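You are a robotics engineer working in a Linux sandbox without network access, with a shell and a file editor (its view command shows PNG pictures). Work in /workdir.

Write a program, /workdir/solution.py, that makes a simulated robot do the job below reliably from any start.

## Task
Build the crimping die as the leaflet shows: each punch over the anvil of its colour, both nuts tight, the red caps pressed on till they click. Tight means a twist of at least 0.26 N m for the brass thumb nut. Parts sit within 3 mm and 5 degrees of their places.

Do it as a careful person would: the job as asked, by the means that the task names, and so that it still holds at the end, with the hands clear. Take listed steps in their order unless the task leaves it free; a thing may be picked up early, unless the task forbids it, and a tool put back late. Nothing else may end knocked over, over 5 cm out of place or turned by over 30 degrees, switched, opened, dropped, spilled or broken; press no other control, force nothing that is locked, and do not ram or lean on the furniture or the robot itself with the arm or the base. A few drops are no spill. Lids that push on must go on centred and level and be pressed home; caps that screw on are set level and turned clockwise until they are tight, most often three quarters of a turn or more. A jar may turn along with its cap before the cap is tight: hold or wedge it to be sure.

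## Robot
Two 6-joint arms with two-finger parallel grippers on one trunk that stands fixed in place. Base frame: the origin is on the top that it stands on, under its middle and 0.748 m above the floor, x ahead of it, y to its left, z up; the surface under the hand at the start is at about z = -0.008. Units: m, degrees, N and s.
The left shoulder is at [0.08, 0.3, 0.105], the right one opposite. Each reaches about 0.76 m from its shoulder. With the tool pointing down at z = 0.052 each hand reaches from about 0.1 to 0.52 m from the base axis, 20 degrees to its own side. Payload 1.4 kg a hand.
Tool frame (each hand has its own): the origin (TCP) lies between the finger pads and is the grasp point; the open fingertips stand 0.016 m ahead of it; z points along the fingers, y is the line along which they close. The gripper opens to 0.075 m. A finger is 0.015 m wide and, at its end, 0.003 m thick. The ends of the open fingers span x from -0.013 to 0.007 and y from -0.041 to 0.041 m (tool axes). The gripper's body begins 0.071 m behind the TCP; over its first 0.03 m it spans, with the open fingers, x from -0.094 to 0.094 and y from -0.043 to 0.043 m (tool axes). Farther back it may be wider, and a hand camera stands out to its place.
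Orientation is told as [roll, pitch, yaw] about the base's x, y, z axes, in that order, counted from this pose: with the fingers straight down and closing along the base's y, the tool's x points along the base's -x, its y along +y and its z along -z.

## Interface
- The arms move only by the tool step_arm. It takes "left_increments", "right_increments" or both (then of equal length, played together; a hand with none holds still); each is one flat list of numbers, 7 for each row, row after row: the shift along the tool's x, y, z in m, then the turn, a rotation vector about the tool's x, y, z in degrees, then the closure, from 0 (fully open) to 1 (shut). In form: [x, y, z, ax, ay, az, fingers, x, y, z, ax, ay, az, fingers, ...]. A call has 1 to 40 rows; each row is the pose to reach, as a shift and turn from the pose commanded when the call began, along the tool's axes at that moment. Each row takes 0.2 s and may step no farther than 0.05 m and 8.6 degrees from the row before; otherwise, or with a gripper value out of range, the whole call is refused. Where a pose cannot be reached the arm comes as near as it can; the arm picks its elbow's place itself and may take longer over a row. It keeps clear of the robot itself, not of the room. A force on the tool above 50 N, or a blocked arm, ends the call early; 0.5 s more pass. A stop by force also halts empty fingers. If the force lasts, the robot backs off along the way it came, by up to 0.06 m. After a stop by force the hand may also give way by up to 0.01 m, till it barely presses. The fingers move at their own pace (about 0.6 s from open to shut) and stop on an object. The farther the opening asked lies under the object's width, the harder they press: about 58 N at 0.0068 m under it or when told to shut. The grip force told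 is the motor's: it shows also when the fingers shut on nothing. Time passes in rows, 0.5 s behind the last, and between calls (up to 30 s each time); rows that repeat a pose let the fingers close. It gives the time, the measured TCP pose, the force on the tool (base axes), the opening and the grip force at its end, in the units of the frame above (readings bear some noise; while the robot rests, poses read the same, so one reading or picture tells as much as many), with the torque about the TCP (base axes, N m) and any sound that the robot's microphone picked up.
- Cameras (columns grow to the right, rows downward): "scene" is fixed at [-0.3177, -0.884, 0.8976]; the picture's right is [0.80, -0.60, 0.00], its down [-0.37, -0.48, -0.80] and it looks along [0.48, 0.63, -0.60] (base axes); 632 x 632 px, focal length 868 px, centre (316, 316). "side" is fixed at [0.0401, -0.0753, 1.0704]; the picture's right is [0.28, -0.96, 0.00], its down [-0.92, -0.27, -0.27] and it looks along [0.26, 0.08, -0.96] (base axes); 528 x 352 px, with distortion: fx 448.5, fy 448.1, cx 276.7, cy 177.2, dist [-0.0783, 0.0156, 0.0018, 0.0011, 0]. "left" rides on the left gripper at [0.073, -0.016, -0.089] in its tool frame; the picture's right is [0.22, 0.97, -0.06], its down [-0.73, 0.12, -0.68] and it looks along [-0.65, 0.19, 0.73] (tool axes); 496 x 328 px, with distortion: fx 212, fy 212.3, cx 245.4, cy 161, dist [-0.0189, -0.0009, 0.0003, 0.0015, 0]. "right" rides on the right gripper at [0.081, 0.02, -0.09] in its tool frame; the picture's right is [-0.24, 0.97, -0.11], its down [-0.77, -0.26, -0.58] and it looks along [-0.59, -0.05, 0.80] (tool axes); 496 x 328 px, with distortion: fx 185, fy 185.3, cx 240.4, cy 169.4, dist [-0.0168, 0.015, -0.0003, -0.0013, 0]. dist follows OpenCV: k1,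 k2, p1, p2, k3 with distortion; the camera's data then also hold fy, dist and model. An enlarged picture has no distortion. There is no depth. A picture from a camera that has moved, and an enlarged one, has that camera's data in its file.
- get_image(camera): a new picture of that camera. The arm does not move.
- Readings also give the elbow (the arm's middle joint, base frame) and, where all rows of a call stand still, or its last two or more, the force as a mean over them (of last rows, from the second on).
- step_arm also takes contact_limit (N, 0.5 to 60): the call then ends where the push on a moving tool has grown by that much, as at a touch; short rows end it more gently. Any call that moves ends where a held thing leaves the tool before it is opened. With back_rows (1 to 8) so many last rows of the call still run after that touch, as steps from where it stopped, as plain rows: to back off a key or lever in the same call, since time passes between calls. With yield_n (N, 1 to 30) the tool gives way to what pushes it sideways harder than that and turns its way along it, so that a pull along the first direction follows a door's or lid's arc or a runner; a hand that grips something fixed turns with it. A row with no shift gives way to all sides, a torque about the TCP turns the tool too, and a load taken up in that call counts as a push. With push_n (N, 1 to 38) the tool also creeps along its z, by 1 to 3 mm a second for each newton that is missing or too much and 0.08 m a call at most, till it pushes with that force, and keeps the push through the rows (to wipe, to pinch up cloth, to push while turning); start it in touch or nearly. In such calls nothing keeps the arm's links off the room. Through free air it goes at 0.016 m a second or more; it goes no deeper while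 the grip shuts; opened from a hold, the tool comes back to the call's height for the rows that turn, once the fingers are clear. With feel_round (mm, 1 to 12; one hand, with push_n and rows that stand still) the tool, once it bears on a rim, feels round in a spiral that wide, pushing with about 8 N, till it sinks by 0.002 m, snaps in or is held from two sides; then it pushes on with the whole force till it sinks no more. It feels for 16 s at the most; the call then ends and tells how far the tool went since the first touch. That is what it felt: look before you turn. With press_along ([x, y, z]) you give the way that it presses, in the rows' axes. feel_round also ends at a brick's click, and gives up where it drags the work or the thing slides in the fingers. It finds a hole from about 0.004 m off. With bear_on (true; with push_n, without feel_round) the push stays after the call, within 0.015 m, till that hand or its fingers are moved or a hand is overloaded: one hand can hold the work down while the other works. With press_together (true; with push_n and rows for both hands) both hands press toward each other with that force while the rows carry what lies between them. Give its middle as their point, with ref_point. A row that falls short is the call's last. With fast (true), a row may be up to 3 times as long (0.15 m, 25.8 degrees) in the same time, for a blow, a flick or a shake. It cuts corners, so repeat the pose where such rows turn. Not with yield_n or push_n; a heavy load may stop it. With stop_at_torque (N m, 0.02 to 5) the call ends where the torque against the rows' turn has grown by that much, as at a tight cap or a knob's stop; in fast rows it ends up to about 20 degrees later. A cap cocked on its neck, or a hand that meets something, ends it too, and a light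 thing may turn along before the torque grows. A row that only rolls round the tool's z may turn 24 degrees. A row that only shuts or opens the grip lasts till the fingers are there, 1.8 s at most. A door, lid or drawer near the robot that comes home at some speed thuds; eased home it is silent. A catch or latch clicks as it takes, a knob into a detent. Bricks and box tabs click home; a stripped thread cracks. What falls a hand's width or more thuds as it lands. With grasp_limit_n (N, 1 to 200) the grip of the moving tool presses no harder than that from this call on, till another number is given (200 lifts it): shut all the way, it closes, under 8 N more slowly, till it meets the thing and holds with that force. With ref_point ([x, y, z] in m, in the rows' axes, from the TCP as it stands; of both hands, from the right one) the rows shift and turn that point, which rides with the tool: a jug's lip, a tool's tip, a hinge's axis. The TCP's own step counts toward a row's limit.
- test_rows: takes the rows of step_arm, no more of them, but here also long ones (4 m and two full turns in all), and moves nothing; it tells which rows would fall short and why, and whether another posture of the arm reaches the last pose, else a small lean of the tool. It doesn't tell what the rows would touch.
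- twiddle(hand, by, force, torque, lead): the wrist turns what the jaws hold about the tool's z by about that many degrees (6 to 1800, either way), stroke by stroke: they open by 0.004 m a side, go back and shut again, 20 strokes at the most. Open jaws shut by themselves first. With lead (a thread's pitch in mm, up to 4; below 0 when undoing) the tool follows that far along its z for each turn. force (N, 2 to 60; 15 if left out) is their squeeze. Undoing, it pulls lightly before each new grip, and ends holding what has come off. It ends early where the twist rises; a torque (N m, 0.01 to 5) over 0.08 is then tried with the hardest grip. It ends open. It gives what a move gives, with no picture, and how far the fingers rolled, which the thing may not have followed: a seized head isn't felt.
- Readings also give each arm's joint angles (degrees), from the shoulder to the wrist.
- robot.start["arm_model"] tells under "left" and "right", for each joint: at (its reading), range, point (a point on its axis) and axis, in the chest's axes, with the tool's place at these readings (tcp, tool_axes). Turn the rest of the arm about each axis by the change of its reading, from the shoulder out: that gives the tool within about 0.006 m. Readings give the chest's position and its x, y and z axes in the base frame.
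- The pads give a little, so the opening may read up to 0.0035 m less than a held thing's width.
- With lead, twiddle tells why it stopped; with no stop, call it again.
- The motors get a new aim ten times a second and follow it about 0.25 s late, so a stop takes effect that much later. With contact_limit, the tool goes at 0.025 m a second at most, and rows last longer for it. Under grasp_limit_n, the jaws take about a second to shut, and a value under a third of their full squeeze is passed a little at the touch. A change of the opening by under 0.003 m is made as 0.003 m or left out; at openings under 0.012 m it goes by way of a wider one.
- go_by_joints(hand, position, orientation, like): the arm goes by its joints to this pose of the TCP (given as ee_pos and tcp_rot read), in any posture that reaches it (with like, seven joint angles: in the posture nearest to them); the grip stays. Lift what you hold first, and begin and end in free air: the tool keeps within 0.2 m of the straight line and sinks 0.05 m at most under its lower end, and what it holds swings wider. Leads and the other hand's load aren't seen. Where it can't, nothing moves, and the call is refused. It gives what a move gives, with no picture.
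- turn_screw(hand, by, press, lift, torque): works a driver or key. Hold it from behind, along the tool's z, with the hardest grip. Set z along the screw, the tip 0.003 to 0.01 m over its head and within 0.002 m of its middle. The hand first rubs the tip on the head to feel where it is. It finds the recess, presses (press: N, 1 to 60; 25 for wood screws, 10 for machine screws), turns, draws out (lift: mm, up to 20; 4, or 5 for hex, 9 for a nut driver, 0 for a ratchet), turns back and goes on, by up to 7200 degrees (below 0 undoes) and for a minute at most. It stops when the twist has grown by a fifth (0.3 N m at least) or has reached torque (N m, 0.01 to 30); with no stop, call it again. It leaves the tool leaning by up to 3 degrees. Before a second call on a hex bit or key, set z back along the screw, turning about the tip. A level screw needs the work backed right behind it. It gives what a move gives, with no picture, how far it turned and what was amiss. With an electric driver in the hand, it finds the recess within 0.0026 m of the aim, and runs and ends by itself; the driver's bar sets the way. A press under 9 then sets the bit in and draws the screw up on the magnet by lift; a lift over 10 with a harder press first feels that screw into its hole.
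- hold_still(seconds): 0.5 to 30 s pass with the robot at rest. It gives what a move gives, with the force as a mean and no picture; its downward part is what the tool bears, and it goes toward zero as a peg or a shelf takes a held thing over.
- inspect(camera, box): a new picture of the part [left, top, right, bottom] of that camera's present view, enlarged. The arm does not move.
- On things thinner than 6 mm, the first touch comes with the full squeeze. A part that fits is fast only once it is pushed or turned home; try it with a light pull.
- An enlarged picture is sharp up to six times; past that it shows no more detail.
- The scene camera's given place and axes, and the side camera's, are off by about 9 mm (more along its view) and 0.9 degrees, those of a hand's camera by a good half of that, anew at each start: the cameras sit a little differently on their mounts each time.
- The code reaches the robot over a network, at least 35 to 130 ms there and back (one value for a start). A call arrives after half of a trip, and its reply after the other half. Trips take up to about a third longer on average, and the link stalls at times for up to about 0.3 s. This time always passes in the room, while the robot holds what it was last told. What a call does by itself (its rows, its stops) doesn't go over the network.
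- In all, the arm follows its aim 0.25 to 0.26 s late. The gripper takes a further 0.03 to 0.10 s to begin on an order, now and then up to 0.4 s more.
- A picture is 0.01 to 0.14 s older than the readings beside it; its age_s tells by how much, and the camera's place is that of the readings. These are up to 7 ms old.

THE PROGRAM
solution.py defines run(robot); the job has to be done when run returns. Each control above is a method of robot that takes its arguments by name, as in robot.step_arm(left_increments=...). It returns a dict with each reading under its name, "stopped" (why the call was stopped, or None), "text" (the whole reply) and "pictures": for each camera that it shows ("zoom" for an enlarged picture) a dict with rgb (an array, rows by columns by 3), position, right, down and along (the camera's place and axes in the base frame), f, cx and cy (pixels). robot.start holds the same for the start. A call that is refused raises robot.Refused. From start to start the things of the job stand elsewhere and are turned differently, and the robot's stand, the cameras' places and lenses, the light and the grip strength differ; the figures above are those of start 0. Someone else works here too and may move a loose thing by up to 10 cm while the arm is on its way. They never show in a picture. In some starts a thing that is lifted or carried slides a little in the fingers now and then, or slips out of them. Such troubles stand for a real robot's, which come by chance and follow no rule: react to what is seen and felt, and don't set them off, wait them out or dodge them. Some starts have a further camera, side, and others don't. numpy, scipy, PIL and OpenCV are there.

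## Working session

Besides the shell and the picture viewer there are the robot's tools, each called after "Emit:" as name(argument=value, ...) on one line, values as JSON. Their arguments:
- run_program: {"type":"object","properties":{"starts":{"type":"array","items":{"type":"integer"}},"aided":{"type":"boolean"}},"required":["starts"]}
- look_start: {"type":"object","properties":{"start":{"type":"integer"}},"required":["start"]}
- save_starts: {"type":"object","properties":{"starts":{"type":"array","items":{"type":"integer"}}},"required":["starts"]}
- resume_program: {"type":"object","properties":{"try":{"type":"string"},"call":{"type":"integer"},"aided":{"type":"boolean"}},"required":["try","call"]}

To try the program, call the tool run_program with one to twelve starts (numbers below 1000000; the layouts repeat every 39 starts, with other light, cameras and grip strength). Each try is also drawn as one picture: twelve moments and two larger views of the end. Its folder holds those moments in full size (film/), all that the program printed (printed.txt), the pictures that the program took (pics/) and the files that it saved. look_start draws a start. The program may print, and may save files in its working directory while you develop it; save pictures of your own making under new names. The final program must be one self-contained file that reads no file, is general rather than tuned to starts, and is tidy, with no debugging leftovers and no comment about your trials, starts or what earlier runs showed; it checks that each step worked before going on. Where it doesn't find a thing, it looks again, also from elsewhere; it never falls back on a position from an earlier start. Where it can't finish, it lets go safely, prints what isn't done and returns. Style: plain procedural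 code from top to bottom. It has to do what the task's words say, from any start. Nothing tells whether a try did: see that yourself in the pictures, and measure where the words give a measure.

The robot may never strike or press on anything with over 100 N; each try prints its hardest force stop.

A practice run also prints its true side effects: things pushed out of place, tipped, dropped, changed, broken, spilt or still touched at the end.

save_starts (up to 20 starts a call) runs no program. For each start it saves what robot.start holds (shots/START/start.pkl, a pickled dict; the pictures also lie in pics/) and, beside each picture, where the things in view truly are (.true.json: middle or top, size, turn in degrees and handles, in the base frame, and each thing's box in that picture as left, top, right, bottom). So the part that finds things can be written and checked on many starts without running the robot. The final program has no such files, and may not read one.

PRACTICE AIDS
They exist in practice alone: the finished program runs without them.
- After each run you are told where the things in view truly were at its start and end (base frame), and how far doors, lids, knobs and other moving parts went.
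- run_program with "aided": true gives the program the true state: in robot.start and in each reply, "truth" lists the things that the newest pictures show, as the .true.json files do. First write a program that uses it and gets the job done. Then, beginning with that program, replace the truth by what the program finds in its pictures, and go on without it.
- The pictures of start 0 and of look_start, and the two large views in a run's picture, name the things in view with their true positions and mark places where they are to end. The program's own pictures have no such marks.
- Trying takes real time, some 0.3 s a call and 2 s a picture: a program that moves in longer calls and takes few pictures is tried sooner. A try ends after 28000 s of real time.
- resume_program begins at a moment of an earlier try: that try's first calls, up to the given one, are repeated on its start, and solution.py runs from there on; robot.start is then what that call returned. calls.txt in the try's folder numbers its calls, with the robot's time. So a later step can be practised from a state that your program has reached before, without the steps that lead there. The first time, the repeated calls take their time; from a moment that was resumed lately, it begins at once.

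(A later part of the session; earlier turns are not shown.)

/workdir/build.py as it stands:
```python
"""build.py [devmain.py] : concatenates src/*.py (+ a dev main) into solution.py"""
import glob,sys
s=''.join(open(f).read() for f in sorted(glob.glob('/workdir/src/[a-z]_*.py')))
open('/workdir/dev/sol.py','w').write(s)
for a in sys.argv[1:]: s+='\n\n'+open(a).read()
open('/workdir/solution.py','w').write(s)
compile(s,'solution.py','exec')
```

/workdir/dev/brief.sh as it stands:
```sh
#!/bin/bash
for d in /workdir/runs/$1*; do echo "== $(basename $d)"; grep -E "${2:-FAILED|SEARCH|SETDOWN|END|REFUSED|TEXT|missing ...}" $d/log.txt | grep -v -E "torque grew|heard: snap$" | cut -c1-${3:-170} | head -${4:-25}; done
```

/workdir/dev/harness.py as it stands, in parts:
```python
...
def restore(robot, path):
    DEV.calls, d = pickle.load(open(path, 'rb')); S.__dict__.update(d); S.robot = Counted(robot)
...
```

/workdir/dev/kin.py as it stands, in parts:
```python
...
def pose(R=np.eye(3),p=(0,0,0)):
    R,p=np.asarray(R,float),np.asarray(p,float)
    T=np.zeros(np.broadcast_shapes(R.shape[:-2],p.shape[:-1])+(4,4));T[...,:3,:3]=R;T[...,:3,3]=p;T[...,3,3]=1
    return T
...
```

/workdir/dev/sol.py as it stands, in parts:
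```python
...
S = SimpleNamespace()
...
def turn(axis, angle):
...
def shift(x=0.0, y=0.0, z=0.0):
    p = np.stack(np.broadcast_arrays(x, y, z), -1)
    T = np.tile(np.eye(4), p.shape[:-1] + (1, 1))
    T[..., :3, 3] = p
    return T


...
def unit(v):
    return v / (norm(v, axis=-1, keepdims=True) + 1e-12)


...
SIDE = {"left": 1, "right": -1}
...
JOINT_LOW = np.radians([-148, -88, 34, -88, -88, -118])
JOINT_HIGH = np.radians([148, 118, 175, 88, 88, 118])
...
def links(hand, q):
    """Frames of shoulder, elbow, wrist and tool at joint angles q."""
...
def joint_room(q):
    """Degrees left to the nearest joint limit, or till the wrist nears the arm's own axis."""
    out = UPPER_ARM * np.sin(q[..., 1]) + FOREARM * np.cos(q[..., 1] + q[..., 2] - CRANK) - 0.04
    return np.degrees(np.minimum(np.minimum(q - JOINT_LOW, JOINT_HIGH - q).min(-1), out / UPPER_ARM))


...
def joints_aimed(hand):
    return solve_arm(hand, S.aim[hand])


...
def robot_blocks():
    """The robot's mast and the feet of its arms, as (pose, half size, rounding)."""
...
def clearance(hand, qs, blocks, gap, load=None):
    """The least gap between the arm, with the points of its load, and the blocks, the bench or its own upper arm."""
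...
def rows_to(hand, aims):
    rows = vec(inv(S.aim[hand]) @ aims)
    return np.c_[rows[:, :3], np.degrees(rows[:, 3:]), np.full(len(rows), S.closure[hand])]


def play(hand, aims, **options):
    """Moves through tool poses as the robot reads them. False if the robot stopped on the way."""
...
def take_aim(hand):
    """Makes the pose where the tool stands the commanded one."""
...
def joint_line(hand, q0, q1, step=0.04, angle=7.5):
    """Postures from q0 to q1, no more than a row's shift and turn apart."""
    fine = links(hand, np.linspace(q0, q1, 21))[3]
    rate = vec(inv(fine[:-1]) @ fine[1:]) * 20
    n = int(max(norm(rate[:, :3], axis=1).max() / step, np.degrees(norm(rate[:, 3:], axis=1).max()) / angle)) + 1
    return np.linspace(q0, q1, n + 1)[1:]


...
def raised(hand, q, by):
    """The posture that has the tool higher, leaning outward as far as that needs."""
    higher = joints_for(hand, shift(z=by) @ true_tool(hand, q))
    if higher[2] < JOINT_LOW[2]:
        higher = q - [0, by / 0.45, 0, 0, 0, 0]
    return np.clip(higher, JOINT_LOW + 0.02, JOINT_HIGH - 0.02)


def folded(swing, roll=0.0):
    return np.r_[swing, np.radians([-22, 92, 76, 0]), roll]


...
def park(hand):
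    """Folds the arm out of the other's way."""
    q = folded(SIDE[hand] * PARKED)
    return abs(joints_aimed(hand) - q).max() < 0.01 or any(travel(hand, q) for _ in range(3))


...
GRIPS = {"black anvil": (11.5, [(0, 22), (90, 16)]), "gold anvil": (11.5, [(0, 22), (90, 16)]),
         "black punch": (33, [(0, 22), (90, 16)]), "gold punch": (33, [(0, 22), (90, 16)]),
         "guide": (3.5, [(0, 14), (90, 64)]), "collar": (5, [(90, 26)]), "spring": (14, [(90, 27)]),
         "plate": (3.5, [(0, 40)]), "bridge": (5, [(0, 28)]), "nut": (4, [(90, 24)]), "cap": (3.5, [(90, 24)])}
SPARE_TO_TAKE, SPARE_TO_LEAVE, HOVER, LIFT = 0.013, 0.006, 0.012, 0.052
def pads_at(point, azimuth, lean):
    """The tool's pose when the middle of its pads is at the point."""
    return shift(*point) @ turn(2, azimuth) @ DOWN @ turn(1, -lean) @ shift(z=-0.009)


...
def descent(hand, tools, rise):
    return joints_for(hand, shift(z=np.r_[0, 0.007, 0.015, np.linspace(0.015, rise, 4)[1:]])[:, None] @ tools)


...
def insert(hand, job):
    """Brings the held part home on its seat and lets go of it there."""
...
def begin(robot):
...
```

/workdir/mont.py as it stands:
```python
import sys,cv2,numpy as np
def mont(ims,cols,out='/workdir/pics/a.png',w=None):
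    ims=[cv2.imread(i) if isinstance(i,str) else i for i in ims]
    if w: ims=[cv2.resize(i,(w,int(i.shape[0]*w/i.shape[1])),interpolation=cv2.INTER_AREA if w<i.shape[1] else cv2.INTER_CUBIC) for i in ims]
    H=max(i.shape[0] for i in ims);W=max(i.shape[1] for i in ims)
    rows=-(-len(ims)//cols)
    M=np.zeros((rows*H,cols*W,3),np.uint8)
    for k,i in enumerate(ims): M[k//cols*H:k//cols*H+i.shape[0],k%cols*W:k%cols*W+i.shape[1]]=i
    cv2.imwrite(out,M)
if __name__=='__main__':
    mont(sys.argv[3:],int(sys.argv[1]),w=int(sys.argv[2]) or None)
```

Emit:
run_program(starts=[0,6,17,14,15,16,18,19])

```text
start 0: the program ran to its end; ended at 1061 s after 846 calls; force stops 0; side effects: none; picture: runs/039_start0/film.png
truly, at the start (base frame, m): die shoe middle [0.282, -0.013, 0.043], turned -95.0 degrees; black anvil middle [0.314, 0.403, 0.008], turned -134.0 degrees; black punch middle [0.437, -0.226, 0.013], turned 137.0 degrees; gold anvil middle [0.374, 0.22, 0.008], turned -53.0 degrees; gold punch middle [0.535, -0.215, 0.013], turned -7.0 degrees; white terminal guide middle [0.308, 0.192, 0.001], turned -68.0 degrees; stop collar middle [0.141, 0.14, 0.001], turned 162.0 degrees; green die spring middle [0.238, 0.181, 0.009], turned 164.0 degrees; stop collar middle [0.177, 0.069, 0.001], turned -36.0 degrees; green die spring middle [0.27, 0.114, 0.009], turned 8.0 degrees; blue punch plate middle [0.383, -0.074, 0.013], turned 84.0 degrees; clamp bridge middle [0.371, -0.415, 0.006], turned -62.0 degrees; brass thumb nut middle [0.321, 0.114, 0.001], turned -58.0 degrees; red pillar cap middle [0.144, -0.069, -0.001], turned 71.0 degrees; brass thumb nut middle [0.242, -0.207, 0.001], turned -78.0 degrees; red pillar cap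 middle [0.259, -0.137, -0.001], turned 137.0 degrees
truly, at the end (base frame, m): die shoe middle [0.282, -0.013, 0.043], turned -95.0 degrees; black anvil middle [0.284, 0.001, 0.02], turned 85.0 degrees; black punch middle [0.284, 0.002, 0.072], turned -96.0 degrees; gold anvil middle [0.281, -0.027, 0.02], turned -96.0 degrees; gold punch middle [0.281, -0.027, 0.072], turned 84.0 degrees; white terminal guide middle [0.248, -0.009, 0.022], turned -95.0 degrees; stop collar middle [0.289, 0.056, 0.022], turned -94.0 degrees; green die spring middle [0.289, 0.057, 0.048], turned 174.0 degrees; stop collar middle [0.276, -0.082, 0.022], turned -178.0 degrees; green die spring middle [0.276, -0.083, 0.048], turned -5.0 degrees; blue punch plate middle [0.282, -0.013, 0.087], turned 84.0 degrees; clamp bridge middle [0.282, -0.012, 0.096], turned 84.0 degrees; brass thumb nut middle [0.279, -0.049, 0.11], turned -128.0 degrees; red pillar cap middle [0.289, 0.056, 0.093], turned 70.0 degrees; brass thumb nut middle [0.286, 0.024, 0.11], turned 117.0 degrees; red pillar cap middle [0.276, -0.082, 0.093], turned 119.0 degrees
The die is built.

start 6: the program ran to its end; ended at 1147 s after 876 calls; force stops 0; side effects: none; picture: runs/039_start6/film.png
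truly, at the start (base frame, m): die shoe middle [0.326, 0.163, 0.039], turned -90.0 degrees; black anvil middle [0.232, 0.135, 0.006], turned -56.0 degrees; black punch middle [0.235, 0.247, 0.01], turned -13.0 degrees; gold anvil middle [0.336, 0.375, 0.006], turned -160.0 degrees; gold punch middle [0.241, -0.103, 0.01], turned -141.0 degrees; white terminal guide middle [0.182, 0.579, -0.001], turned -36.0 degrees; stop collar middle [0.403, 0.609, -0.001], turned 159.0 degrees; green die spring middle [0.323, 0.495, 0.007], turned -119.0 degrees; stop collar middle [0.378, 0.285, -0.001], turned 7.0 degrees; green die spring middle [0.134, 0.412, 0.007], turned -74.0 degrees; blue punch plate middle [0.423, 0.494, 0.011], turned -94.0 degrees; clamp bridge middle [0.124, -0.075, 0.004], turned -106.0 degrees; brass thumb nut middle [0.171, 0.126, -0.001], turned 146.0 degrees; red pillar cap middle [0.18, -0.181, -0.003], turned 154.0 degrees; brass thumb nut middle [0.3, -0.121, -0.001], turned -13.0 degrees; red pillar cap middle [0.345, -0.23, -0.003], turned -5.0 degrees
truly, at the end (base frame, m): die shoe middle [0.326, 0.163, 0.039], turned -90.0 degrees; black anvil middle [0.325, 0.177, 0.018], turned -90.0 degrees; black punch middle [0.326, 0.176, 0.067], turned -91.0 degrees; gold anvil middle [0.326, 0.149, 0.018], turned 90.0 degrees; gold punch middle [0.326, 0.149, 0.067], turned -91.0 degrees; white terminal guide middle [0.292, 0.162, 0.018], turned 90.0 degrees; stop collar middle [0.325, 0.229, 0.018], turned 86.0 degrees; green die spring middle [0.326, 0.23, 0.044], turned -178.0 degrees; stop collar middle [0.326, 0.097, 0.018], turned -28.0 degrees; green die spring middle [0.327, 0.096, 0.044], turned -99.0 degrees; blue punch plate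 middle [0.326, 0.163, 0.081], turned 90.0 degrees; clamp bridge middle [0.327, 0.163, 0.09], turned -90.0 degrees; brass thumb nut middle [0.326, 0.198, 0.102], turned -10.0 degrees; red pillar cap middle [0.325, 0.229, 0.087], turned 146.0 degrees; brass thumb nut middle [0.326, 0.128, 0.102], turned -37.0 degrees; red pillar cap middle [0.326, 0.097, 0.087], turned 79.0 degrees
The die is built.

start 17: the program ran to its end; ended at 512 s after 565 calls; force stops 0; side effects: none; picture: runs/039_start17/film.png
truly, at the start (base frame, m): die shoe middle [0.004, -0.468, 0.043], turned 9.0 degrees; black anvil middle [0.282, 0.045, 0.009], turned 77.0 degrees; black punch middle [0.402, -0.273, 0.014], turned -173.0 degrees; gold anvil middle [0.027, 0.088, 0.009], turned 142.0 degrees; gold punch middle [0.253, -0.478, 0.014], turned 72.0 degrees; white terminal guide middle [0.509, -0.45, 0.002], turned -23.0 degrees; stop collar middle [0.221, -0.356, 0.002], turned 124.0 degrees; green die spring middle [0.369, -0.085, 0.01], turned 90.0 degrees; stop collar middle [0.216, -0.224, 0.002], turned 161.0 degrees; green die spring middle [0.309, 0.001, 0.01], turned -79.0 degrees; blue punch plate middle [0.306, -0.316, 0.014], turned -73.0 degrees; clamp bridge middle [0.36, 0.088, 0.007], turned 125.0 degrees; brass thumb nut middle [0.307, -0.607, 0.002], turned -21.0 degrees; red pillar cap middle [0.261, -0.552, 0.0], turned -35.0 degrees; brass thumb nut middle [0.292, 0.123, 0.002], turned 109.0 degrees; red pillar cap middle [0.091, -0.091, 0.0], turned 44.0 degrees
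truly, at the end (base frame, m): die shoe middle [0.004, -0.468, 0.043], turned 9.0 degrees; black anvil middle [-0.01, -0.47, 0.021], turned -170.0 degrees; black punch middle [0.402, -0.273, 0.014], turned -173.0 degrees; gold anvil middle [0.027, 0.088, 0.009], turned 142.0 degrees; gold punch middle [0.253, -0.478, 0.014], turned 72.0 degrees; white terminal guide middle [0.509, -0.45, 0.002], turned -23.0 degrees; stop collar middle [0.221, -0.356, 0.002], turned 124.0 degrees; green die spring middle [0.369, -0.085, 0.01], turned 90.0 degrees; stop collar middle [0.216, -0.224, 0.002], turned 161.0 degrees; green die spring middle [0.309, 0.001, 0.01], turned -79.0 degrees; blue punch plate middle [0.306, -0.316, 0.014], turned -73.0 degrees; clamp bridge middle [0.36, 0.088, 0.007], turned 125.0 degrees; brass thumb nut middle [0.307, -0.607, 0.002], turned -21.0 degrees; red pillar cap middle [0.261, -0.552, 0.0], turned -35.0 degrees; brass thumb nut middle [0.292, 0.123, 0.002], turned 109.0 degrees; red pillar cap middle [0.091, -0.091, 0.0], turned 44.0 degrees
Not done: gold anvil, guide, collar, collar, spring, spring, plate, black punch, gold punch, bridge, nut, nut, cap, cap

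start 14: the program ran to its end; ended at 1186 s after 857 calls; force stops 0; side effects: none; picture: runs/039_start14/film.png
truly, at the start (base frame, m): die shoe middle [0.293, 0.07, 0.042], turned 93.0 degrees; black anvil middle [0.386, 0.144, 0.008], turned -167.0 degrees; black punch middle [0.178, 0.141, 0.013], turned -150.0 degrees; gold anvil middle [0.376, 0.261, 0.008], turned -53.0 degrees; gold punch middle [0.262, -0.317, 0.013], turned -51.0 degrees; white terminal guide middle [0.127, 0.062, 0.001], turned 8.0 degrees; stop collar middle [0.415, 0.501, 0.001], turned -18.0 degrees; green die spring middle [0.243, 0.25, 0.009], turned 15.0 degrees; stop collar middle [0.34, 0.489, 0.001], turned -99.0 degrees; green die spring middle [0.441, 0.209, 0.009], turned 103.0 degrees; blue punch plate middle [0.452, 0.085, 0.013], turned -85.0 degrees; clamp bridge middle [0.271, -0.125, 0.006], turned 177.0 degrees; brass thumb nut middle [0.533, -0.21, 0.001], turned 155.0 degrees; red pillar cap middle [0.089, -0.113, -0.001], turned -64.0 degrees; brass thumb nut middle [0.137, -0.086, 0.001], turned 62.0 degrees; red pillar cap middle [0.243, -0.172, -0.001], turned 80.0 degrees
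truly, at the end (base frame, m): die shoe middle [0.293, 0.07, 0.042], turned 93.0 degrees; black anvil middle [0.294, 0.056, 0.02], turned -87.0 degrees; black punch middle [0.294, 0.056, 0.07], turned 93.0 degrees; gold anvil middle [0.293, 0.084, 0.02], turned -87.0 degrees; gold punch middle [0.292, 0.084, 0.07], turned 93.0 degrees; white terminal guide middle [0.327, 0.072, 0.021], turned 93.0 degrees; stop collar middle [0.289, 0.137, 0.021], turned 10.0 degrees; green die spring middle [0.289, 0.138, 0.047], turned -22.0 degrees; stop collar middle [0.297, 0.002, 0.021], turned 83.0 degrees; green die spring middle [0.297, 0.002, 0.047], turned 69.0 degrees; blue punch plate middle [0.293, 0.07, 0.084], turned -87.0 degrees; clamp bridge middle [0.294, 0.069, 0.093], turned 93.0 degrees; brass thumb nut middle [0.291, 0.105, 0.106], turned 57.0 degrees; red pillar cap middle [0.297, 0.003, 0.09], turned -121.0 degrees; brass thumb nut middle [0.295, 0.034, 0.106], turned -79.0 degrees; red pillar cap middle [0.289, 0.137, 0.09], turned -25.0 degrees
The die is built.

start 15: the program ran to its end; ended at 1309 s after 1017 calls; force stops 0; side effects: none; picture: runs/039_start15/film.png
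truly, at the start (base frame, m): die shoe middle [0.226, 0.035, 0.049], turned 88.0 degrees; black anvil middle [0.368, 0.165, 0.015], turned 177.0 degrees; black punch middle [0.359, -0.365, 0.019], turned 171.0 degrees; gold anvil middle [0.407, 0.282, 0.015], turned -101.0 degrees; gold punch middle [0.456, 0.114, 0.019], turned 74.0 degrees; white terminal guide middle [0.214, 0.395, 0.008], turned 110.0 degrees; stop collar middle [0.316, 0.146, 0.008], turned -103.0 degrees; green die spring middle [0.492, 0.319, 0.016], turned -81.0 degrees; stop collar middle [0.174, 0.239, 0.008], turned 32.0 degrees; green die spring middle [0.325, 0.088, 0.016], turned 90.0 degrees; blue punch plate middle [0.396, 0.008, 0.02], turned 174.0 degrees; clamp bridge middle [0.318, -0.134, 0.013], turned 39.0 degrees; brass thumb nut middle [0.277, -0.242, 0.008], turned -57.0 degrees; red pillar cap middle [0.225, -0.089, 0.006], turned -7.0 degrees; brass thumb nut middle [0.299, -0.304, 0.008], turned -171.0 degrees; red pillar cap middle [0.426, -0.118, 0.006], turned -2.0 degrees
truly, at the end (base frame, m): die shoe middle [0.226, 0.035, 0.049], turned 88.0 degrees; black anvil middle [0.226, 0.021, 0.027], turned -92.0 degrees; black punch middle [0.226, 0.021, 0.077], turned -93.0 degrees; gold anvil middle [0.227, 0.048, 0.027], turned 88.0 degrees; gold punch middle [0.228, 0.049, 0.077], turned 87.0 degrees; white terminal guide middle [0.261, 0.033, 0.028], turned -92.0 degrees; stop collar middle [0.229, 0.103, 0.028], turned -55.0 degrees; green die spring middle [0.228, 0.103, 0.054], turned -117.0 degrees; stop collar middle [0.224, -0.033, 0.028], turned 94.0 degrees; green die spring middle [0.225, -0.033, 0.054], turned -164.0 degrees; blue punch plate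 middle [0.226, 0.035, 0.091], turned -93.0 degrees; clamp bridge middle [0.227, 0.035, 0.1], turned 88.0 degrees; brass thumb nut middle [0.225, -0.001, 0.113], turned 155.0 degrees; red pillar cap middle [0.229, 0.103, 0.097], turned -141.0 degrees; brass thumb nut middle [0.228, 0.071, 0.113], turned -99.0 degrees; red pillar cap middle [0.224, -0.033, 0.097], turned 64.0 degrees
The die is built.

start 16: the program ran to its end; ended at 767 s after 945 calls; force stops 0; side effects: none; picture: runs/039_start16/film.png
truly, at the start (base frame, m): die shoe middle [0.206, -0.04, 0.047], turned 96.0 degrees; black anvil middle [0.112, 0.026, 0.013], turned -142.0 degrees; black punch middle [0.207, -0.25, 0.017], turned 23.0 degrees; gold anvil middle [0.254, 0.29, 0.013], turned -6.0 degrees; gold punch middle [0.267, -0.243, 0.017], turned 72.0 degrees; white terminal guide middle [-0.032, -0.219, 0.005], turned 77.0 degrees; stop collar middle [0.292, 0.136, 0.006], turned -134.0 degrees; green die spring middle [0.354, 0.153, 0.014], turned -170.0 degrees; stop collar middle [0.314, -0.351, 0.006], turned -7.0 degrees; green die spring middle [0.148, 0.248, 0.014], turned -81.0 degrees; blue punch plate middle [0.332, -0.015, 0.018], turned -59.0 degrees; clamp bridge middle [-0.038, 0.137, 0.011], turned 100.0 degrees; brass thumb nut middle [0.233, -0.195, 0.005], turned -61.0 degrees; red pillar cap middle [0.133, -0.411, 0.003], turned -102.0 degrees; brass thumb nut middle [0.25, 0.195, 0.005], turned 117.0 degrees; red pillar cap middle [0.126, -0.034, 0.003], turned -113.0 degrees
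truly, at the end (base frame, m): die shoe middle [0.206, -0.04, 0.047], turned 96.0 degrees; black anvil middle [0.208, -0.053, 0.025], turned -84.0 degrees; black punch middle [0.207, -0.25, 0.017], turned 23.0 degrees; gold anvil middle [0.204, -0.026, 0.025], turned -84.0 degrees; gold punch middle [0.267, -0.243, 0.017], turned 72.0 degrees; white terminal guide middle [-0.032, -0.219, 0.005], turned 77.0 degrees; stop collar middle [0.292, 0.136, 0.006], turned -134.0 degrees; green die spring middle [0.354, 0.153, 0.014], turned -170.0 degrees; stop collar middle [0.314, -0.351, 0.006], turned -7.0 degrees; green die spring middle [0.148, 0.248, 0.014], turned -81.0 degrees; blue punch plate middle [0.332, -0.015, 0.018], turned -59.0 degrees; clamp bridge middle [-0.038, 0.137, 0.011], turned 100.0 degrees; brass thumb nut middle [0.233, -0.195, 0.005], turned -61.0 degrees; red pillar cap middle [0.133, -0.411, 0.003], turned -102.0 degrees; brass thumb nut middle [0.25, 0.195, 0.005], turned 117.0 degrees; red pillar cap middle [0.126, -0.034, 0.003], turned -113.0 degrees
Not done: guide, collar, collar, spring, spring, plate, black punch, gold punch, bridge, nut, nut, cap, cap

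start 18: the program ran to its end; ended at 1410 s after 1208 calls; force stops 0; side effects: none; picture: runs/039_start18/film.png
truly, at the start (base frame, m): die shoe middle [0.246, 0.056, 0.04], turned -64.0 degrees; black anvil middle [0.443, 0.203, 0.007], turned 86.0 degrees; black punch middle [0.388, -0.369, 0.012], turned -83.0 degrees; gold anvil middle [0.112, -0.044, 0.007], turned -102.0 degrees; gold punch middle [0.159, -0.063, 0.012], turned -5.0 degrees; white terminal guide middle [0.301, -0.204, 0.001], turned 3.0 degrees; stop collar middle [0.272, -0.109, 0.001], turned 134.0 degrees; green die spring middle [0.381, 0.433, 0.008], turned -26.0 degrees; stop collar middle [0.578, 0.213, 0.001], turned 89.0 degrees; green die spring middle [0.072, 0.166, 0.008], turned -6.0 degrees; blue punch plate middle [0.379, -0.083, 0.012], turned -71.0 degrees; clamp bridge middle [0.428, 0.336, 0.006], turned 175.0 degrees; brass thumb nut middle [0.24, 0.258, 0.001], turned 26.0 degrees; red pillar cap middle [0.159, -0.439, -0.001], turned 57.0 degrees; brass thumb nut middle [0.459, -0.3, 0.001], turned -55.0 degrees; red pillar cap middle [0.28, -0.347, -0.001], turned -166.0 degrees
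truly, at the end (base frame, m): die shoe middle [0.246, 0.056, 0.04], turned -64.0 degrees; black anvil middle [0.241, 0.068, 0.019], turned 116.0 degrees; black punch middle [0.24, 0.067, 0.067], turned 115.0 degrees; gold anvil middle [0.251, 0.044, 0.019], turned -64.0 degrees; gold punch middle [0.252, 0.043, 0.067], turned -66.0 degrees; white terminal guide middle [0.217, 0.042, 0.02], turned 116.0 degrees; stop collar middle [0.218, 0.114, 0.02], turned 130.0 degrees; green die spring middle [0.217, 0.115, 0.045], turned -96.0 degrees; stop collar middle [0.274, -0.003, 0.02], turned 14.0 degrees; green die spring middle [0.275, -0.003, 0.045], turned -96.0 degrees; blue punch plate middle [0.246, 0.056, 0.081], turned -65.0 degrees; clamp bridge middle [0.246, 0.055, 0.089], turned 115.0 degrees; brass thumb nut middle [0.231, 0.087, 0.102], turned -152.0 degrees; red pillar cap middle [0.274, -0.003, 0.087], turned 75.0 degrees; brass thumb nut middle [0.261, 0.025, 0.102], turned -5.0 degrees; red pillar cap middle [0.218, 0.114, 0.087], turned -53.0 degrees
The die is built.

start 19: the program ran to its end; ended at 1089 s after 846 calls; force stops 0; side effects: none; picture: runs/039_start19/film.png
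truly, at the start (base frame, m): die shoe middle [0.202, -0.097, 0.041], turned -97.0 degrees; black anvil middle [0.559, 0.307, 0.008], turned 166.0 degrees; black punch middle [0.189, -0.235, 0.013], turned -84.0 degrees; gold anvil middle [0.358, 0.336, 0.008], turned 119.0 degrees; gold punch middle [0.355, -0.167, 0.013], turned 120.0 degrees; white terminal guide middle [0.429, 0.205, 0.001], turned 157.0 degrees; stop collar middle [0.295, -0.276, 0.001], turned 95.0 degrees; green die spring middle [0.359, 0.21, 0.009], turned 88.0 degrees; stop collar middle [0.288, 0.38, 0.001], turned 157.0 degrees; green die spring middle [0.268, 0.131, 0.009], turned 147.0 degrees; blue punch plate middle [0.401, -0.003, 0.013], turned 71.0 degrees; clamp bridge middle [0.184, -0.368, 0.006], turned -37.0 degrees; brass thumb nut middle [0.243, -0.227, 0.001], turned 177.0 degrees; red pillar cap middle [0.247, 0.193, 0.0], turned 102.0 degrees; brass thumb nut middle [0.394, -0.3, 0.001], turned -101.0 degrees; red pillar cap middle [0.034, -0.156, 0.0], turned -101.0 degrees
truly, at the end (base frame, m): die shoe middle [0.202, -0.097, 0.041], turned -97.0 degrees; black anvil middle [0.204, -0.083, 0.02], turned 83.0 degrees; gold anvil middle [0.2, -0.11, 0.02], turned 83.0 degrees; white terminal guide middle [0.17, -0.093, 0.021], turned 83.0 degrees; stop collar middle [0.21, -0.032, 0.021], turned 155.0 degrees; green die spring middle [0.21, -0.032, 0.046], turned 20.0 degrees; stop collar middle [0.194, -0.163, 0.021], turned 63.0 degrees; green die spring middle [0.195, -0.163, 0.046], turned 101.0 degrees; blue punch plate middle [0.202, -0.097, 0.083], turned 83.0 degrees; clamp bridge middle [0.202, -0.097, 0.092], turned 83.0 degrees; brass thumb nut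 middle [0.207, -0.062, 0.104], turned 61.0 degrees; red pillar cap middle [0.194, -0.163, 0.089], turned 37.0 degrees; brass thumb nut middle [0.198, -0.132, 0.104], turned 141.0 degrees; red pillar cap middle [0.21, -0.032, 0.089], turned -90.0 degrees; wooden punch block middle [0.404, -0.218, 0.033], turned 85.0 degrees
The die is built.
```

```bash
cd /workdir && dev/brief.sh 039 "FAILED [^f]|SEARCH|SETDOWN|END|REFUSED|TEXT|missing ..." 150 14
```

```text
== 039_start0
385   FAILED take
386 SEARCH spring(236,175,-126)
846 END 15 1735 62 1060
== 039_start14
857 END 15 2482 54 1185
== 039_start15
456   FAILED enter
471   FAILED enter
486   FAILED enter
488   FAILED insert
488 SETDOWN
503 SEARCH spring(200,210,-90)
608   FAILED enter
928   FAILED take
929 SEARCH cap(230,-91,-158)
1017 END 15 2554 67 1309
== 039_start16
242 FOUND ['nut(242,195,167) 0.94', 'collar(285,137,77) 0.94', 'cap(118,-36,62) 0.90', 'bridge(-44,135,-79) 0.90', 'gold anvil(247,289,174) 0.89', 'bl
428 FOUND ['nut(227,-196,154) 0.96', 'collar(309,-351,28) 0.94', 'black punch(202,-251,-156) 0.94', 'cap(128,-413,98) 0.92', 'gold punch(261,-244,-107
671   TEXT test_rows right hand would fall short: row 7, 8, 9, 10, 11, 12, 13, 14 (row 7: the arm would meet the robot's body; short by 0.02 m and 4.0
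671   FAILED admitted
672   TEXT test_rows right hand would fall short: row 7, 8, 9, 10, 11, 12, 13, 14 (row 7: the arm would meet the robot's body; short by 0.015 m and 3.
672   FAILED admitted
673   TEXT test_rows right hand would fall short: row 8, 9, 10, 11, 12, 13, 14 (row 8: the arm would meet the robot's body; short by 0.077 m and 19.0 
673   FAILED admitted
674   TEXT test_rows right hand would fall short: row 7, 8, 9, 10, 11, 12, 13, 14 (row 7: the arm would meet the robot's body; short by 0.006 m and 1.
674   FAILED admitted
674   FAILED plan_stopover
674 SEARCH guide(-38,-220,76)
696   FAILED plan_stopover
696 SEARCH guide(-40,-221,76)
== 039_start17
304   TEXT test_rows left hand would fall short: row 7, 8, 9, 10, 11, 12, 13, 14 (row 7: the arm would meet the robot's body; short by 0.021 m and 9.0
304   FAILED admitted
305   TEXT test_rows left hand would fall short: row 7, 8, 9, 10, 11, 12, 13, 14 (row 7: the arm would meet the robot's body; short by 0.031 m and 14.
305   FAILED admitted
306   TEXT test_rows left hand would fall short: row 7, 8, 9, 10, 11, 12, 13, 14 (row 7: the arm would meet the robot's body; short by 0.051 m and 25.
306   FAILED admitted
307   TEXT test_rows left hand would fall short: row 8, 9, 10, 11, 12, 13, 14 (row 8: the arm would meet the robot's body; short by 0.044 m and 22.0 d
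307   FAILED admitted
308   TEXT test_rows left hand would fall short: row 8, 9, 10, 11, 12, 13, 14 (row 8: the arm would meet the robot's body; short by 0.03 m and 6.0 deg
308   FAILED admitted
308   FAILED plan_stopover
308 SEARCH gold anvil(20,88,141)
330   FAILED plan_stopover
330 SEARCH gold anvil(19,86,141)
== 039_start18
244 FOUND ['block(352,-294,64) 0.98', 'nut(238,259,28) 0.95', 'collar(270,-108,41) 0.92', 'gold anvil(109,-43,-101) 0.92', 'cap(159,-439,109) 0.90', '
486   FAILED take
487 SEARCH guide(301,-203,3)
577   FAILED plan_stopover
577 SEARCH collar(572,216,126)
600   FAILED plan_stopover
600 SEARCH collar(577,215,38)
621   FAILED plan_stopover
621 SEARCH collar(577,218,106)
667   FAILED enter
681   FAILED enter
1208 END 15 2413 101 1410
== 039_start19
539 SETDOWN
846 END 15 1980 53 1089
== 039_start6
567   FAILED take
568 SEARCH nut(161,127,-152)
876 END 15 2122 55 1147
```

```bash
cd /workdir; grep -h "test_rows" runs/039_start16/log.txt | cut -c1-420 | head -8; grep -h "test_rows" runs/039_start17/log.txt | cut -c1-420 | head -6; sed -n 60,204p src/a_geometry.py
```

```text
671   TEXT test_rows right hand would fall short: row 7, 8, 9, 10, 11, 12, 13, 14 (row 7: the arm would meet the robot's body; short by 0.02 m and 4.0 degrees; no clear posture reaches the last pose from here; it does with the tool turned by [-4.0, -14.0, -4.0] degrees about the base axes)
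672   TEXT test_rows right hand would fall short: row 7, 8, 9, 10, 11, 12, 13, 14 (row 7: the arm would meet the robot's body; short by 0.015 m and 3.0 degrees; no clear posture reaches the last pose from here; it does with the tool turned by [-4.0, -14.0, -2.0] degrees about the base axes)
673   TEXT test_rows right hand would fall short: row 8, 9, 10, 11, 12, 13, 14 (row 8: the arm would meet the robot's body; short by 0.077 m and 19.0 degrees; another posture of the arm reaches the last pose)
674   TEXT test_rows right hand would fall short: row 7, 8, 9, 10, 11, 12, 13, 14 (row 7: the arm would meet the robot's body; short by 0.006 m and 1.0 degrees; another posture of the arm reaches the last pose)
304   TEXT test_rows left hand would fall short: row 7, 8, 9, 10, 11, 12, 13, 14 (row 7: the arm would meet the robot's body; short by 0.021 m and 9.0 degrees; another posture of the arm reaches the last pose)
305   TEXT test_rows left hand would fall short: row 7, 8, 9, 10, 11, 12, 13, 14 (row 7: the arm would meet the robot's body; short by 0.031 m and 14.0 degrees; another posture of the arm reaches the last pose)
306   TEXT test_rows left hand would fall short: row 7, 8, 9, 10, 11, 12, 13, 14 (row 7: the arm would meet the robot's body; short by 0.051 m and 25.0 degrees; another posture of the arm reaches the last pose)
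307   TEXT test_rows left hand would fall short: row 8, 9, 10, 11, 12, 13, 14 (row 8: the arm would meet the robot's body; short by 0.044 m and 22.0 degrees; another posture of the arm reaches the last pose)
308   TEXT test_rows left hand would fall short: row 8, 9, 10, 11, 12, 13, 14 (row 8: the arm would meet the robot's body; short by 0.03 m and 6.0 degrees; another posture of the arm reaches the last pose)

def yaw_of(T):
    return np.arctan2(T[1, 0] - T[0, 1], T[0, 0] + T[1, 1])


def tilt_of(T):
    return np.arctan2(norm(T[:2, 2]), T[2, 2])


def apply(T, p):
    return p @ np.swapaxes(T[..., :3, :3], -1, -2) + (T[:3, 3] if T.ndim == 2 else T[..., None, :3, 3])


def lever(T):
    """Turns a small shift and turn of the frame T, along its own axes, into those of its parent."""
    R, p = T[:3, :3], T[:3, 3]
    return np.block([[R, np.cross(p, R.T).T], [0 * R, R]])


def unit(v):
    return v / (norm(v, axis=-1, keepdims=True) + 1e-12)


# ---------------------------------------------------------------- the arms

SIDE = {"left": 1, "right": -1}
OTHER = {"left": "right", "right": "left"}
UPPER_ARM, FOREARM, WRIST, CRANK = 0.264, 0.25224, 0.074, np.radians(103.76)
DOWN = np.diag([-1.0, 1, -1, 1])
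TOOL = DOWN @ shift(0.044, 0, 0.1663)
JOINT_LOW = np.radians([-148, -88, 34, -88, -88, -118])
JOINT_HIGH = np.radians([148, 118, 175, 88, 88, 118])
STIFFNESS = np.array([80, 80, 80, 10, 10, 10.0])
SAG = np.radians([0, 1.15, 1.25, 5.0, 6.7, 0])
# How far an arm's foot (6), its joint zeros (5) and its camera (6) may be off.
ERROR_SPREAD = np.r_[0.012, 0.006, 0.006, np.radians([0.5, 0.7, 0.7, 0.7, 0.7, 4, 3, 3]),
                     0.004, 0.004, 0.006, np.radians([0.5, 0.5, 0.5])]


def foot(hand):
    return shift(0.06, 0.3 * SIDE[hand], 0.1051)


def nearer_hand(point):
    return "left" if point[1] > 0 else "right"


def links(hand, q):
    """Frames of shoulder, elbow, wrist and tool at joint angles q."""
    a = np.moveaxis(np.asarray(q), -1, 0)
    shoulder = foot(hand) @ turn(2, a[0]) @ shift(0.02)
    elbow = shoulder @ turn(1, a[1]) @ shift(z=UPPER_ARM)
    wrist = elbow @ turn(1, a[2] - CRANK) @ shift(FOREARM) @ turn(1, a[3] + CRANK - np.pi)
    tool = wrist @ shift(z=-WRIST) @ turn(0, a[4]) @ turn(2, a[5]) @ TOOL
    return shoulder, elbow, wrist, tool


def solve_arm(hand, T):
    """Joint angles for a tool pose as the robot reads it; out of range if it is too far."""
    M = inv(foot(hand)) @ T @ inv(TOOL)
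    swing = np.arctan2(M[..., 1, 3], M[..., 0, 3])
    M = turn(2, -swing) @ M
    pitch = np.arctan2(M[..., 0, 2], M[..., 2, 2])
    r = M[..., 0, 3] - 0.02 + WRIST * np.sin(pitch)
    z = M[..., 2, 3] + WRIST * np.cos(pitch)
    c = (UPPER_ARM ** 2 + r * r + z * z - FOREARM ** 2) / (2 * UPPER_ARM * np.hypot(r, z))
    lift = np.arctan2(r, z) - np.arccos(np.clip(c, -1, 1))
    bend = np.arctan2(UPPER_ARM * np.cos(lift) - z, r - UPPER_ARM * np.sin(lift)) + CRANK - lift
    bend = np.where(c > 0.99, -1, bend)
    return np.stack([swing, lift, bend, pitch + np.pi - lift - bend,
                     -np.arcsin(np.clip(M[..., 1, 2], -1, 1)),
                     np.arctan2(M[..., 1, 0], M[..., 1, 1])], -1)


def joint_room(q):
    """Degrees left to the nearest joint limit, or till the wrist nears the arm's own axis."""
    out = UPPER_ARM * np.sin(q[..., 1]) + FOREARM * np.cos(q[..., 1] + q[..., 2] - CRANK) - 0.04
    return np.degrees(np.minimum(np.minimum(q - JOINT_LOW, JOINT_HIGH - q).min(-1), out / UPPER_ARM))


def sag(q):
    """How far the joints give under the arm's weight, by each one's lever."""
    a = np.moveaxis(q, -1, 0)
    pitch = a[1] + a[2] + a[3] - np.pi
    fore = FOREARM * np.cos(a[1] + a[2] - CRANK)
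    return SAG * np.stack([0 * fore, UPPER_ARM * np.sin(a[1]) + fore, fore - WRIST * np.sin(pitch),
                           -(WRIST + 0.04 * np.cos(a[4])) * np.sin(pitch),
                           -0.04 * np.sin(a[4]) * np.cos(pitch), 0 * fore], -1)


def mount(hand, errors):
    return shift(z=0.006) @ foot(hand) @ unvec(errors[:6]) @ inv(foot(hand))


def true_links(hand, q, errors=None):
    errors = S.errors[hand] if errors is None else errors
    return mount(hand, errors) @ np.array(links(hand, q + np.r_[0, errors[6:11]] + sag(q)))


def true_tool(hand, q, errors=None):
    return true_links(hand, q, errors)[3]


def joints_for(hand, T):
    """The joint readings at which the tool truly stands at T."""
    errors = S.errors[hand]
    q = solve_arm(hand, inv(mount(hand, errors)) @ T) - np.r_[0, errors[6:11]]
    return q - sag(q - sag(q))


def lens(hand, errors=None):
    """The hand camera's pose in its tool's frame."""
    return S.bracket[hand] @ unvec((S.errors[hand] if errors is None else errors)[11:])


def read_tool(hand):
    T = shift(*S.reading[hand + "_ee_pos"])
    T[:3, :3] = Rotation.from_euler("xyz", S.reading[hand + "_tcp_rot"], degrees=True).as_matrix()
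    return T @ DOWN


def joints_now(hand):
    return solve_arm(hand, read_tool(hand))


def tool_now(hand):
    return true_tool(hand, joints_now(hand))


def joints_aimed(hand):
    return solve_arm(hand, S.aim[hand])


def tool_aimed(hand):
    return true_tool(hand, joints_aimed(hand))


def opening(hand):
    return S.reading[hand + "_width"]


def jacobian(hand, q):
    """How the tool shifts and turns, in the base's axes, with each joint."""
    T, moved = links(hand, q)[3], links(hand, q + 1e-5 * np.eye(6))[3]
    return np.c_[(moved - T)[:, :3, 3], vec(moved @ inv(T))[:, 3:]].T / 1e-5
```

```bash
cd /workdir && python3 -c "
import sys;sys.path.insert(0,'dev')
from mont import mont
import cv2,glob
ims=[]
for n in (16,17):
    print(glob.glob(f'shots/{n}/pics/*.png'))
    for c in ('scene','side'):
        g=glob.glob(f'shots/{n}/pics/*{c}.png')
        if g: ims.append(cv2.imread(g[0]))
mont(ims,2,w=700)
"; cat dev/dry.py
```

```text
['shots/16/pics/000_scene.png', 'shots/16/pics/000_left.png', 'shots/16/pics/000_right.png', 'shots/16/pics/000_side.png']
['shots/17/pics/000_scene.png', 'shots/17/pics/000_left.png', 'shots/17/pics/000_right.png', 'shots/17/pics/000_side.png']
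import sys,time,json;sys.path[:0]=['/workdir/dev']
from offl import *
import sol
sol.admitted=lambda *a:True
NAMES={'die shoe':'shoe','white terminal guide':'guide','stop collar':'collar','green die spring':'spring','blue punch plate':'plate','clamp bridge':'bridge','brass thumb nut':'nut','red pillar cap':'cap','wooden punch block':'block'}
def layout(n):
    st=pickle.load(open(f'/workdir/shots/{n}/start.pkl','rb'));begin(SimpleNamespace(start=st));T={}
    for f in glob.glob(f'/workdir/shots/{n}/pics/*.true.json'):
        for t in json.load(open(f))['things']: T[t['name'],tuple(t.get('centre',()))]=t
    S.things=[S.shoe];S.room=[]
    for (name,c),t in T.items():
        k=NAMES.get(name,name)
        if k=='leaflet':
            half=max(t['size'][:2])/2;yaw=np.radians((t['yaw']+180)%180-90);pose=flat(*c[:2],yaw)@shift(-.8*half*.588)
            S.room=[(pose @ turn(1, np.radians(-54)) @ shift(0.8 * half, 0, -0.1), np.array([.8*half,half+.008,.1]), 0.0),(pose @ shift(0.66), np.array([0.5, 2, 2]), 0.0)];LP=pose
        if k not in SHAPES: continue
        pose=flat(*c[:2],np.radians(t['yaw']))
        if t['tilt']>5 and k!='block': print('TILT',n,k,t['tilt'])
        if k=='shoe': S.shoe.pose=pose;S.scale=t['size'][2]/.1
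        else:
            rest=rests_of('block')[2] if k=='block' and c[2]>.025 else np.eye(4)
            S.things.append(SimpleNamespace(kind=k,rest=rest,pose=pose@rest))
    sp=np.mgrid[0.1:0.55:0.02, -0.55:0.56:0.02, 0:1].reshape(3, -1).T
    S.spots=sp[distance_to(S.room+robot_blocks(),sp[:,None],np.zeros(1),.06)>.04];S.steps=leaflet_steps()
    for h in SIDE: S.aim[h]=links(h,folded(SIDE[h]*PARKED))[3]
def go(hand,q,out,what):
    S.aim[OTHER[hand]]=links(OTHER[hand],folded(-SIDE[hand]*PARKED))[3]
    w=find_way(hand,joints_aimed(hand),q,OVER_ALL)
    if w is None: out.append(what+(' LOW' if find_way(hand,joints_aimed(hand),q,OVER_PARTS) is not None else ' NOWAY'))
    else: rows.append(len(w))
    S.aim[hand]=links(hand,q)[3]
if __name__=='__main__':
  for n in sys.argv[1:]:
    layout(n);out=[];t0=time.time();rows=[]
    for job in S.steps:
        for _ in range(2):
            loose=[t for t in loose_things() if t.kind==job.kind]
            if not loose:
                out.append('('+job.kind+' unseen)');t=SimpleNamespace(kind=job.kind,rest=np.eye(4));S.things.append(t);break
            direct=min(filter(None,[plan_seating(t,t.pose,job) for t in loose]),key=lambda p:p.cost,default=None)
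            p=direct or plan_stopover(loose[0],job);t=p.thing if p else loose[0]
            if not p: out.append('NONE %s(%d,%d)'%(job.kind,*t.pose[:2,3]*1000));break
            if p.cost>7 or not direct: out.append('%s%s c%.0f'%('' if direct else 'via ',job.kind,p.cost))
            S.closure[p.hand]=1-(p.grip.width+.013)/.075;S.reading[p.hand+'_width']=p.grip.width+.007
            go(p.hand,joints_for(p.hand,up(p.start@p.grip.tool,LIFT)),out,'to '+job.kind)
            S.held[p.hand],S.in_hand[p.hand]=t,inv(p.grip.tool)
            go(p.hand,joints_for(p.hand,up(p.goal@p.grip.tool,job.rise if direct else LIFT)),out,'with '+job.kind)
            S.held[p.hand]=None;t.pose=p.goal
            if direct: break
        job.thing=t;t.pose=seat_of(job)
    print(n,'%.0fs rows %d'%(time.time()-t0,np.mean(rows)),', '.join(out),flush=True)
```

View /workdir/pics/a.png

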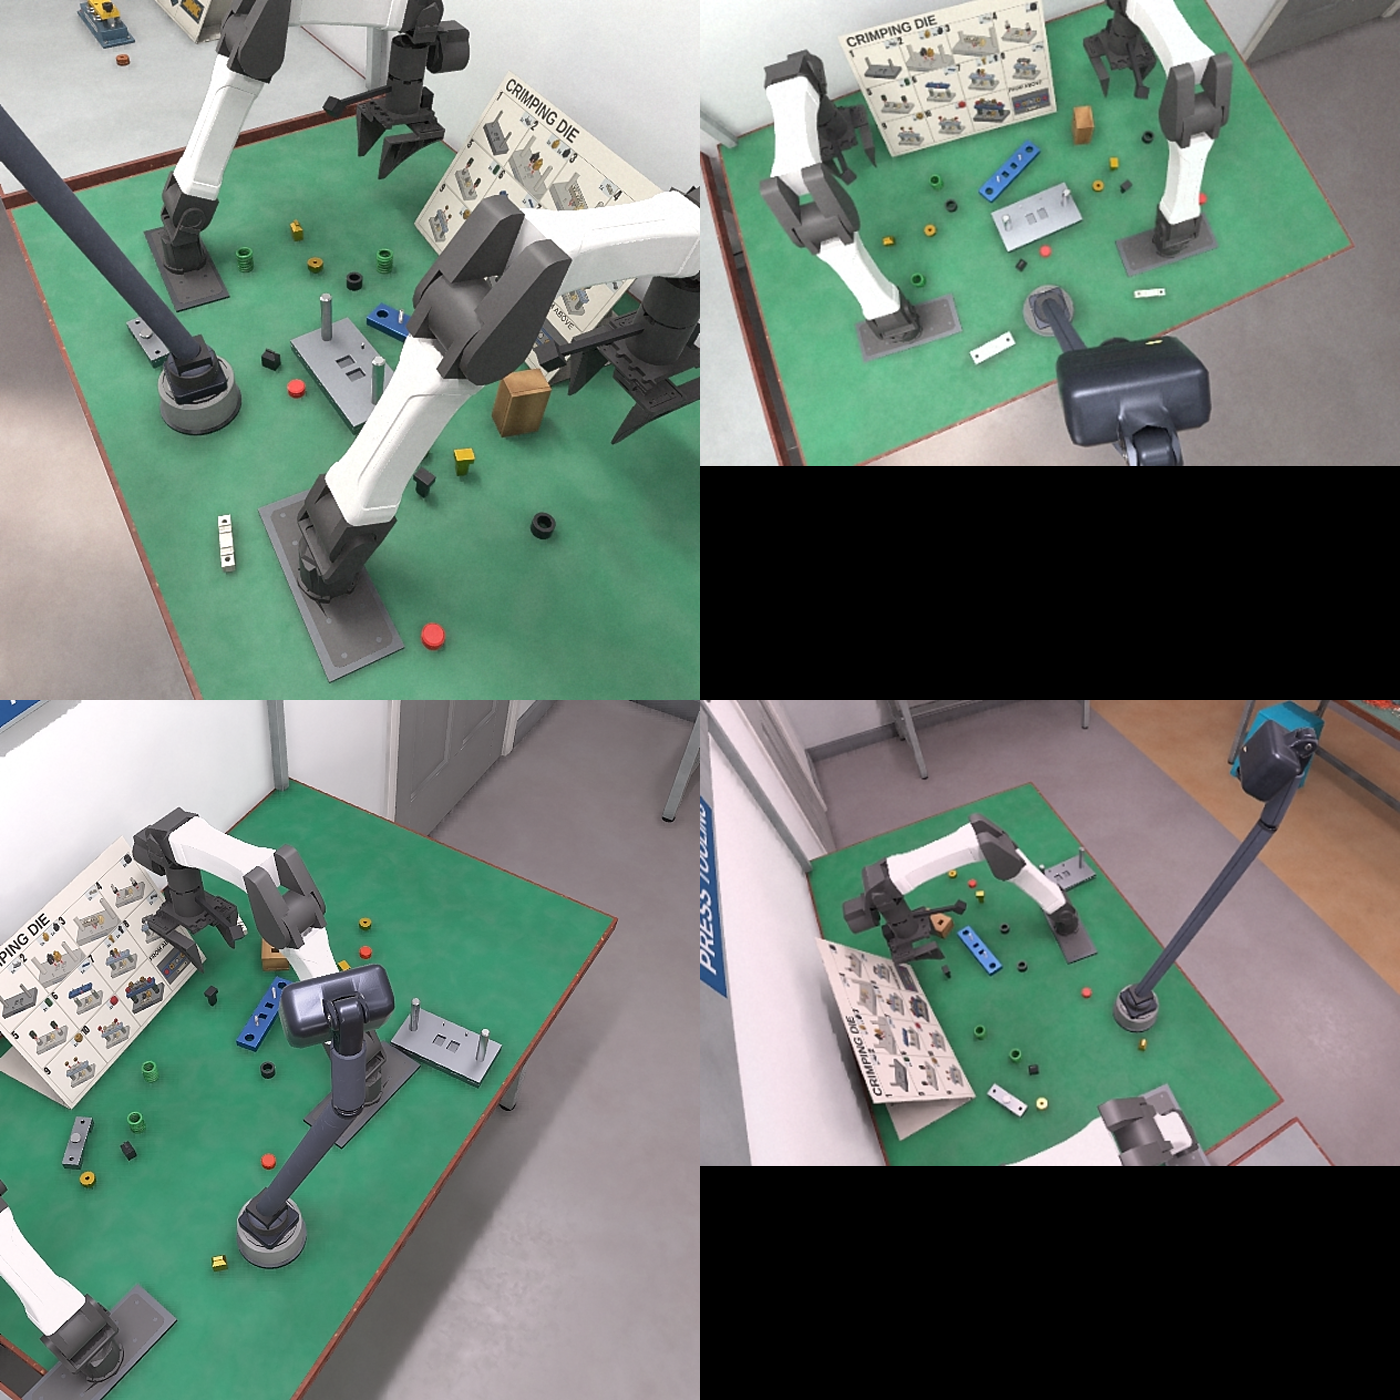

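```bash
cd /workdir && ls runs/039_start16/ck_* runs/039_start17/ck_*; cat > dev/m_t.py <<'E'
def run(robot):
    import glob
    n=int(os.getcwd().split('start')[-1]);begin(robot);rd=S.reading;aim=dict(S.aim)
    ck=max(glob.glob(f'/workdir/runs/039_start{n}/ck_*.pkl'),key=lambda s:int(s.split('_')[-1][:-4]))
    restore(robot,ck);S.robot=robot;S.reading=rd;S.aim=aim;S.barred={h:[] for h in SIDE}
    for hand in SIDE:
        take_aim(hand);play(hand, links(hand, joint_line(hand, joints_aimed(hand), folded(0)))[3]);park(hand)
    out=[];t0=time.time()
    for t in S.things:
        if (n,t.kind) not in ((16,'guide'),(17,'gold anvil')): continue
        tips,ways=GRIPS[t.kind]
        for hand in SIDE:
          for az,w in ways:
           for flip in (0,180):
            for off in ((-18,0,18) if w==14 else (0,)):
             for side in (-14,0,14):
              for lean in range(-40,41,10):
                l=np.radians(lean);h=(tips*S.scale+7*np.cos(l)+7*abs(np.sin(l)))/1000
                T=t.pose@pads_at([off/1000,0,h],np.radians(az+flip),l)@shift(z=.009)@turn(0,np.radians(side))@shift(z=-.009)
                qs=descent(hand,T,LIFT)[::-1,0]
                if joint_room(qs[3:]).min()<-1.5: continue
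                top=np.clip(qs,JOINT_LOW-.03,JOINT_HIGH+.03)
                f=folded(top[0,0],top[0,5])
                way=np.vstack([np.linspace(joints_aimed(hand),f,5)[1:],np.linspace(f,raised(hand,top[0],.06),5)[1:],top])
                rows = rows_to(hand, links(hand, way)[3])
                for before, row in zip(rows, rows[1:]):
                    if norm(row[3:6] - before[3:6]) > 180: row[3:6] -= 360 * unit(row[3:6])
                rows[:,6]=max(0,1-(w+13)/75)
                try: text = S.robot.test_rows(**{hand + "_increments": rows.ravel().tolist()})["text"]
                except robot.Refused as e: text='REF '+str(e)
                c=clearance(hand,qs,robot_blocks(),min(.075,(w+13)/1000))
                out.append(dict(kind=t.kind,hand=hand,az=az+flip,off=off,side=side,lean=lean,qs=qs,way=way,text=text,c=c,w=w))
    print(len(out),time.time()-t0);pickle.dump(out,open('probe.pkl','wb'))
E
python3 build.py dev/harness.py dev/m_t.py
```

```text
runs/039_start16/ck_616.pkl
runs/039_start16/ck_644.pkl
runs/039_start16/ck_669.pkl
runs/039_start17/ck_273.pkl
runs/039_start17/ck_302.pkl
```

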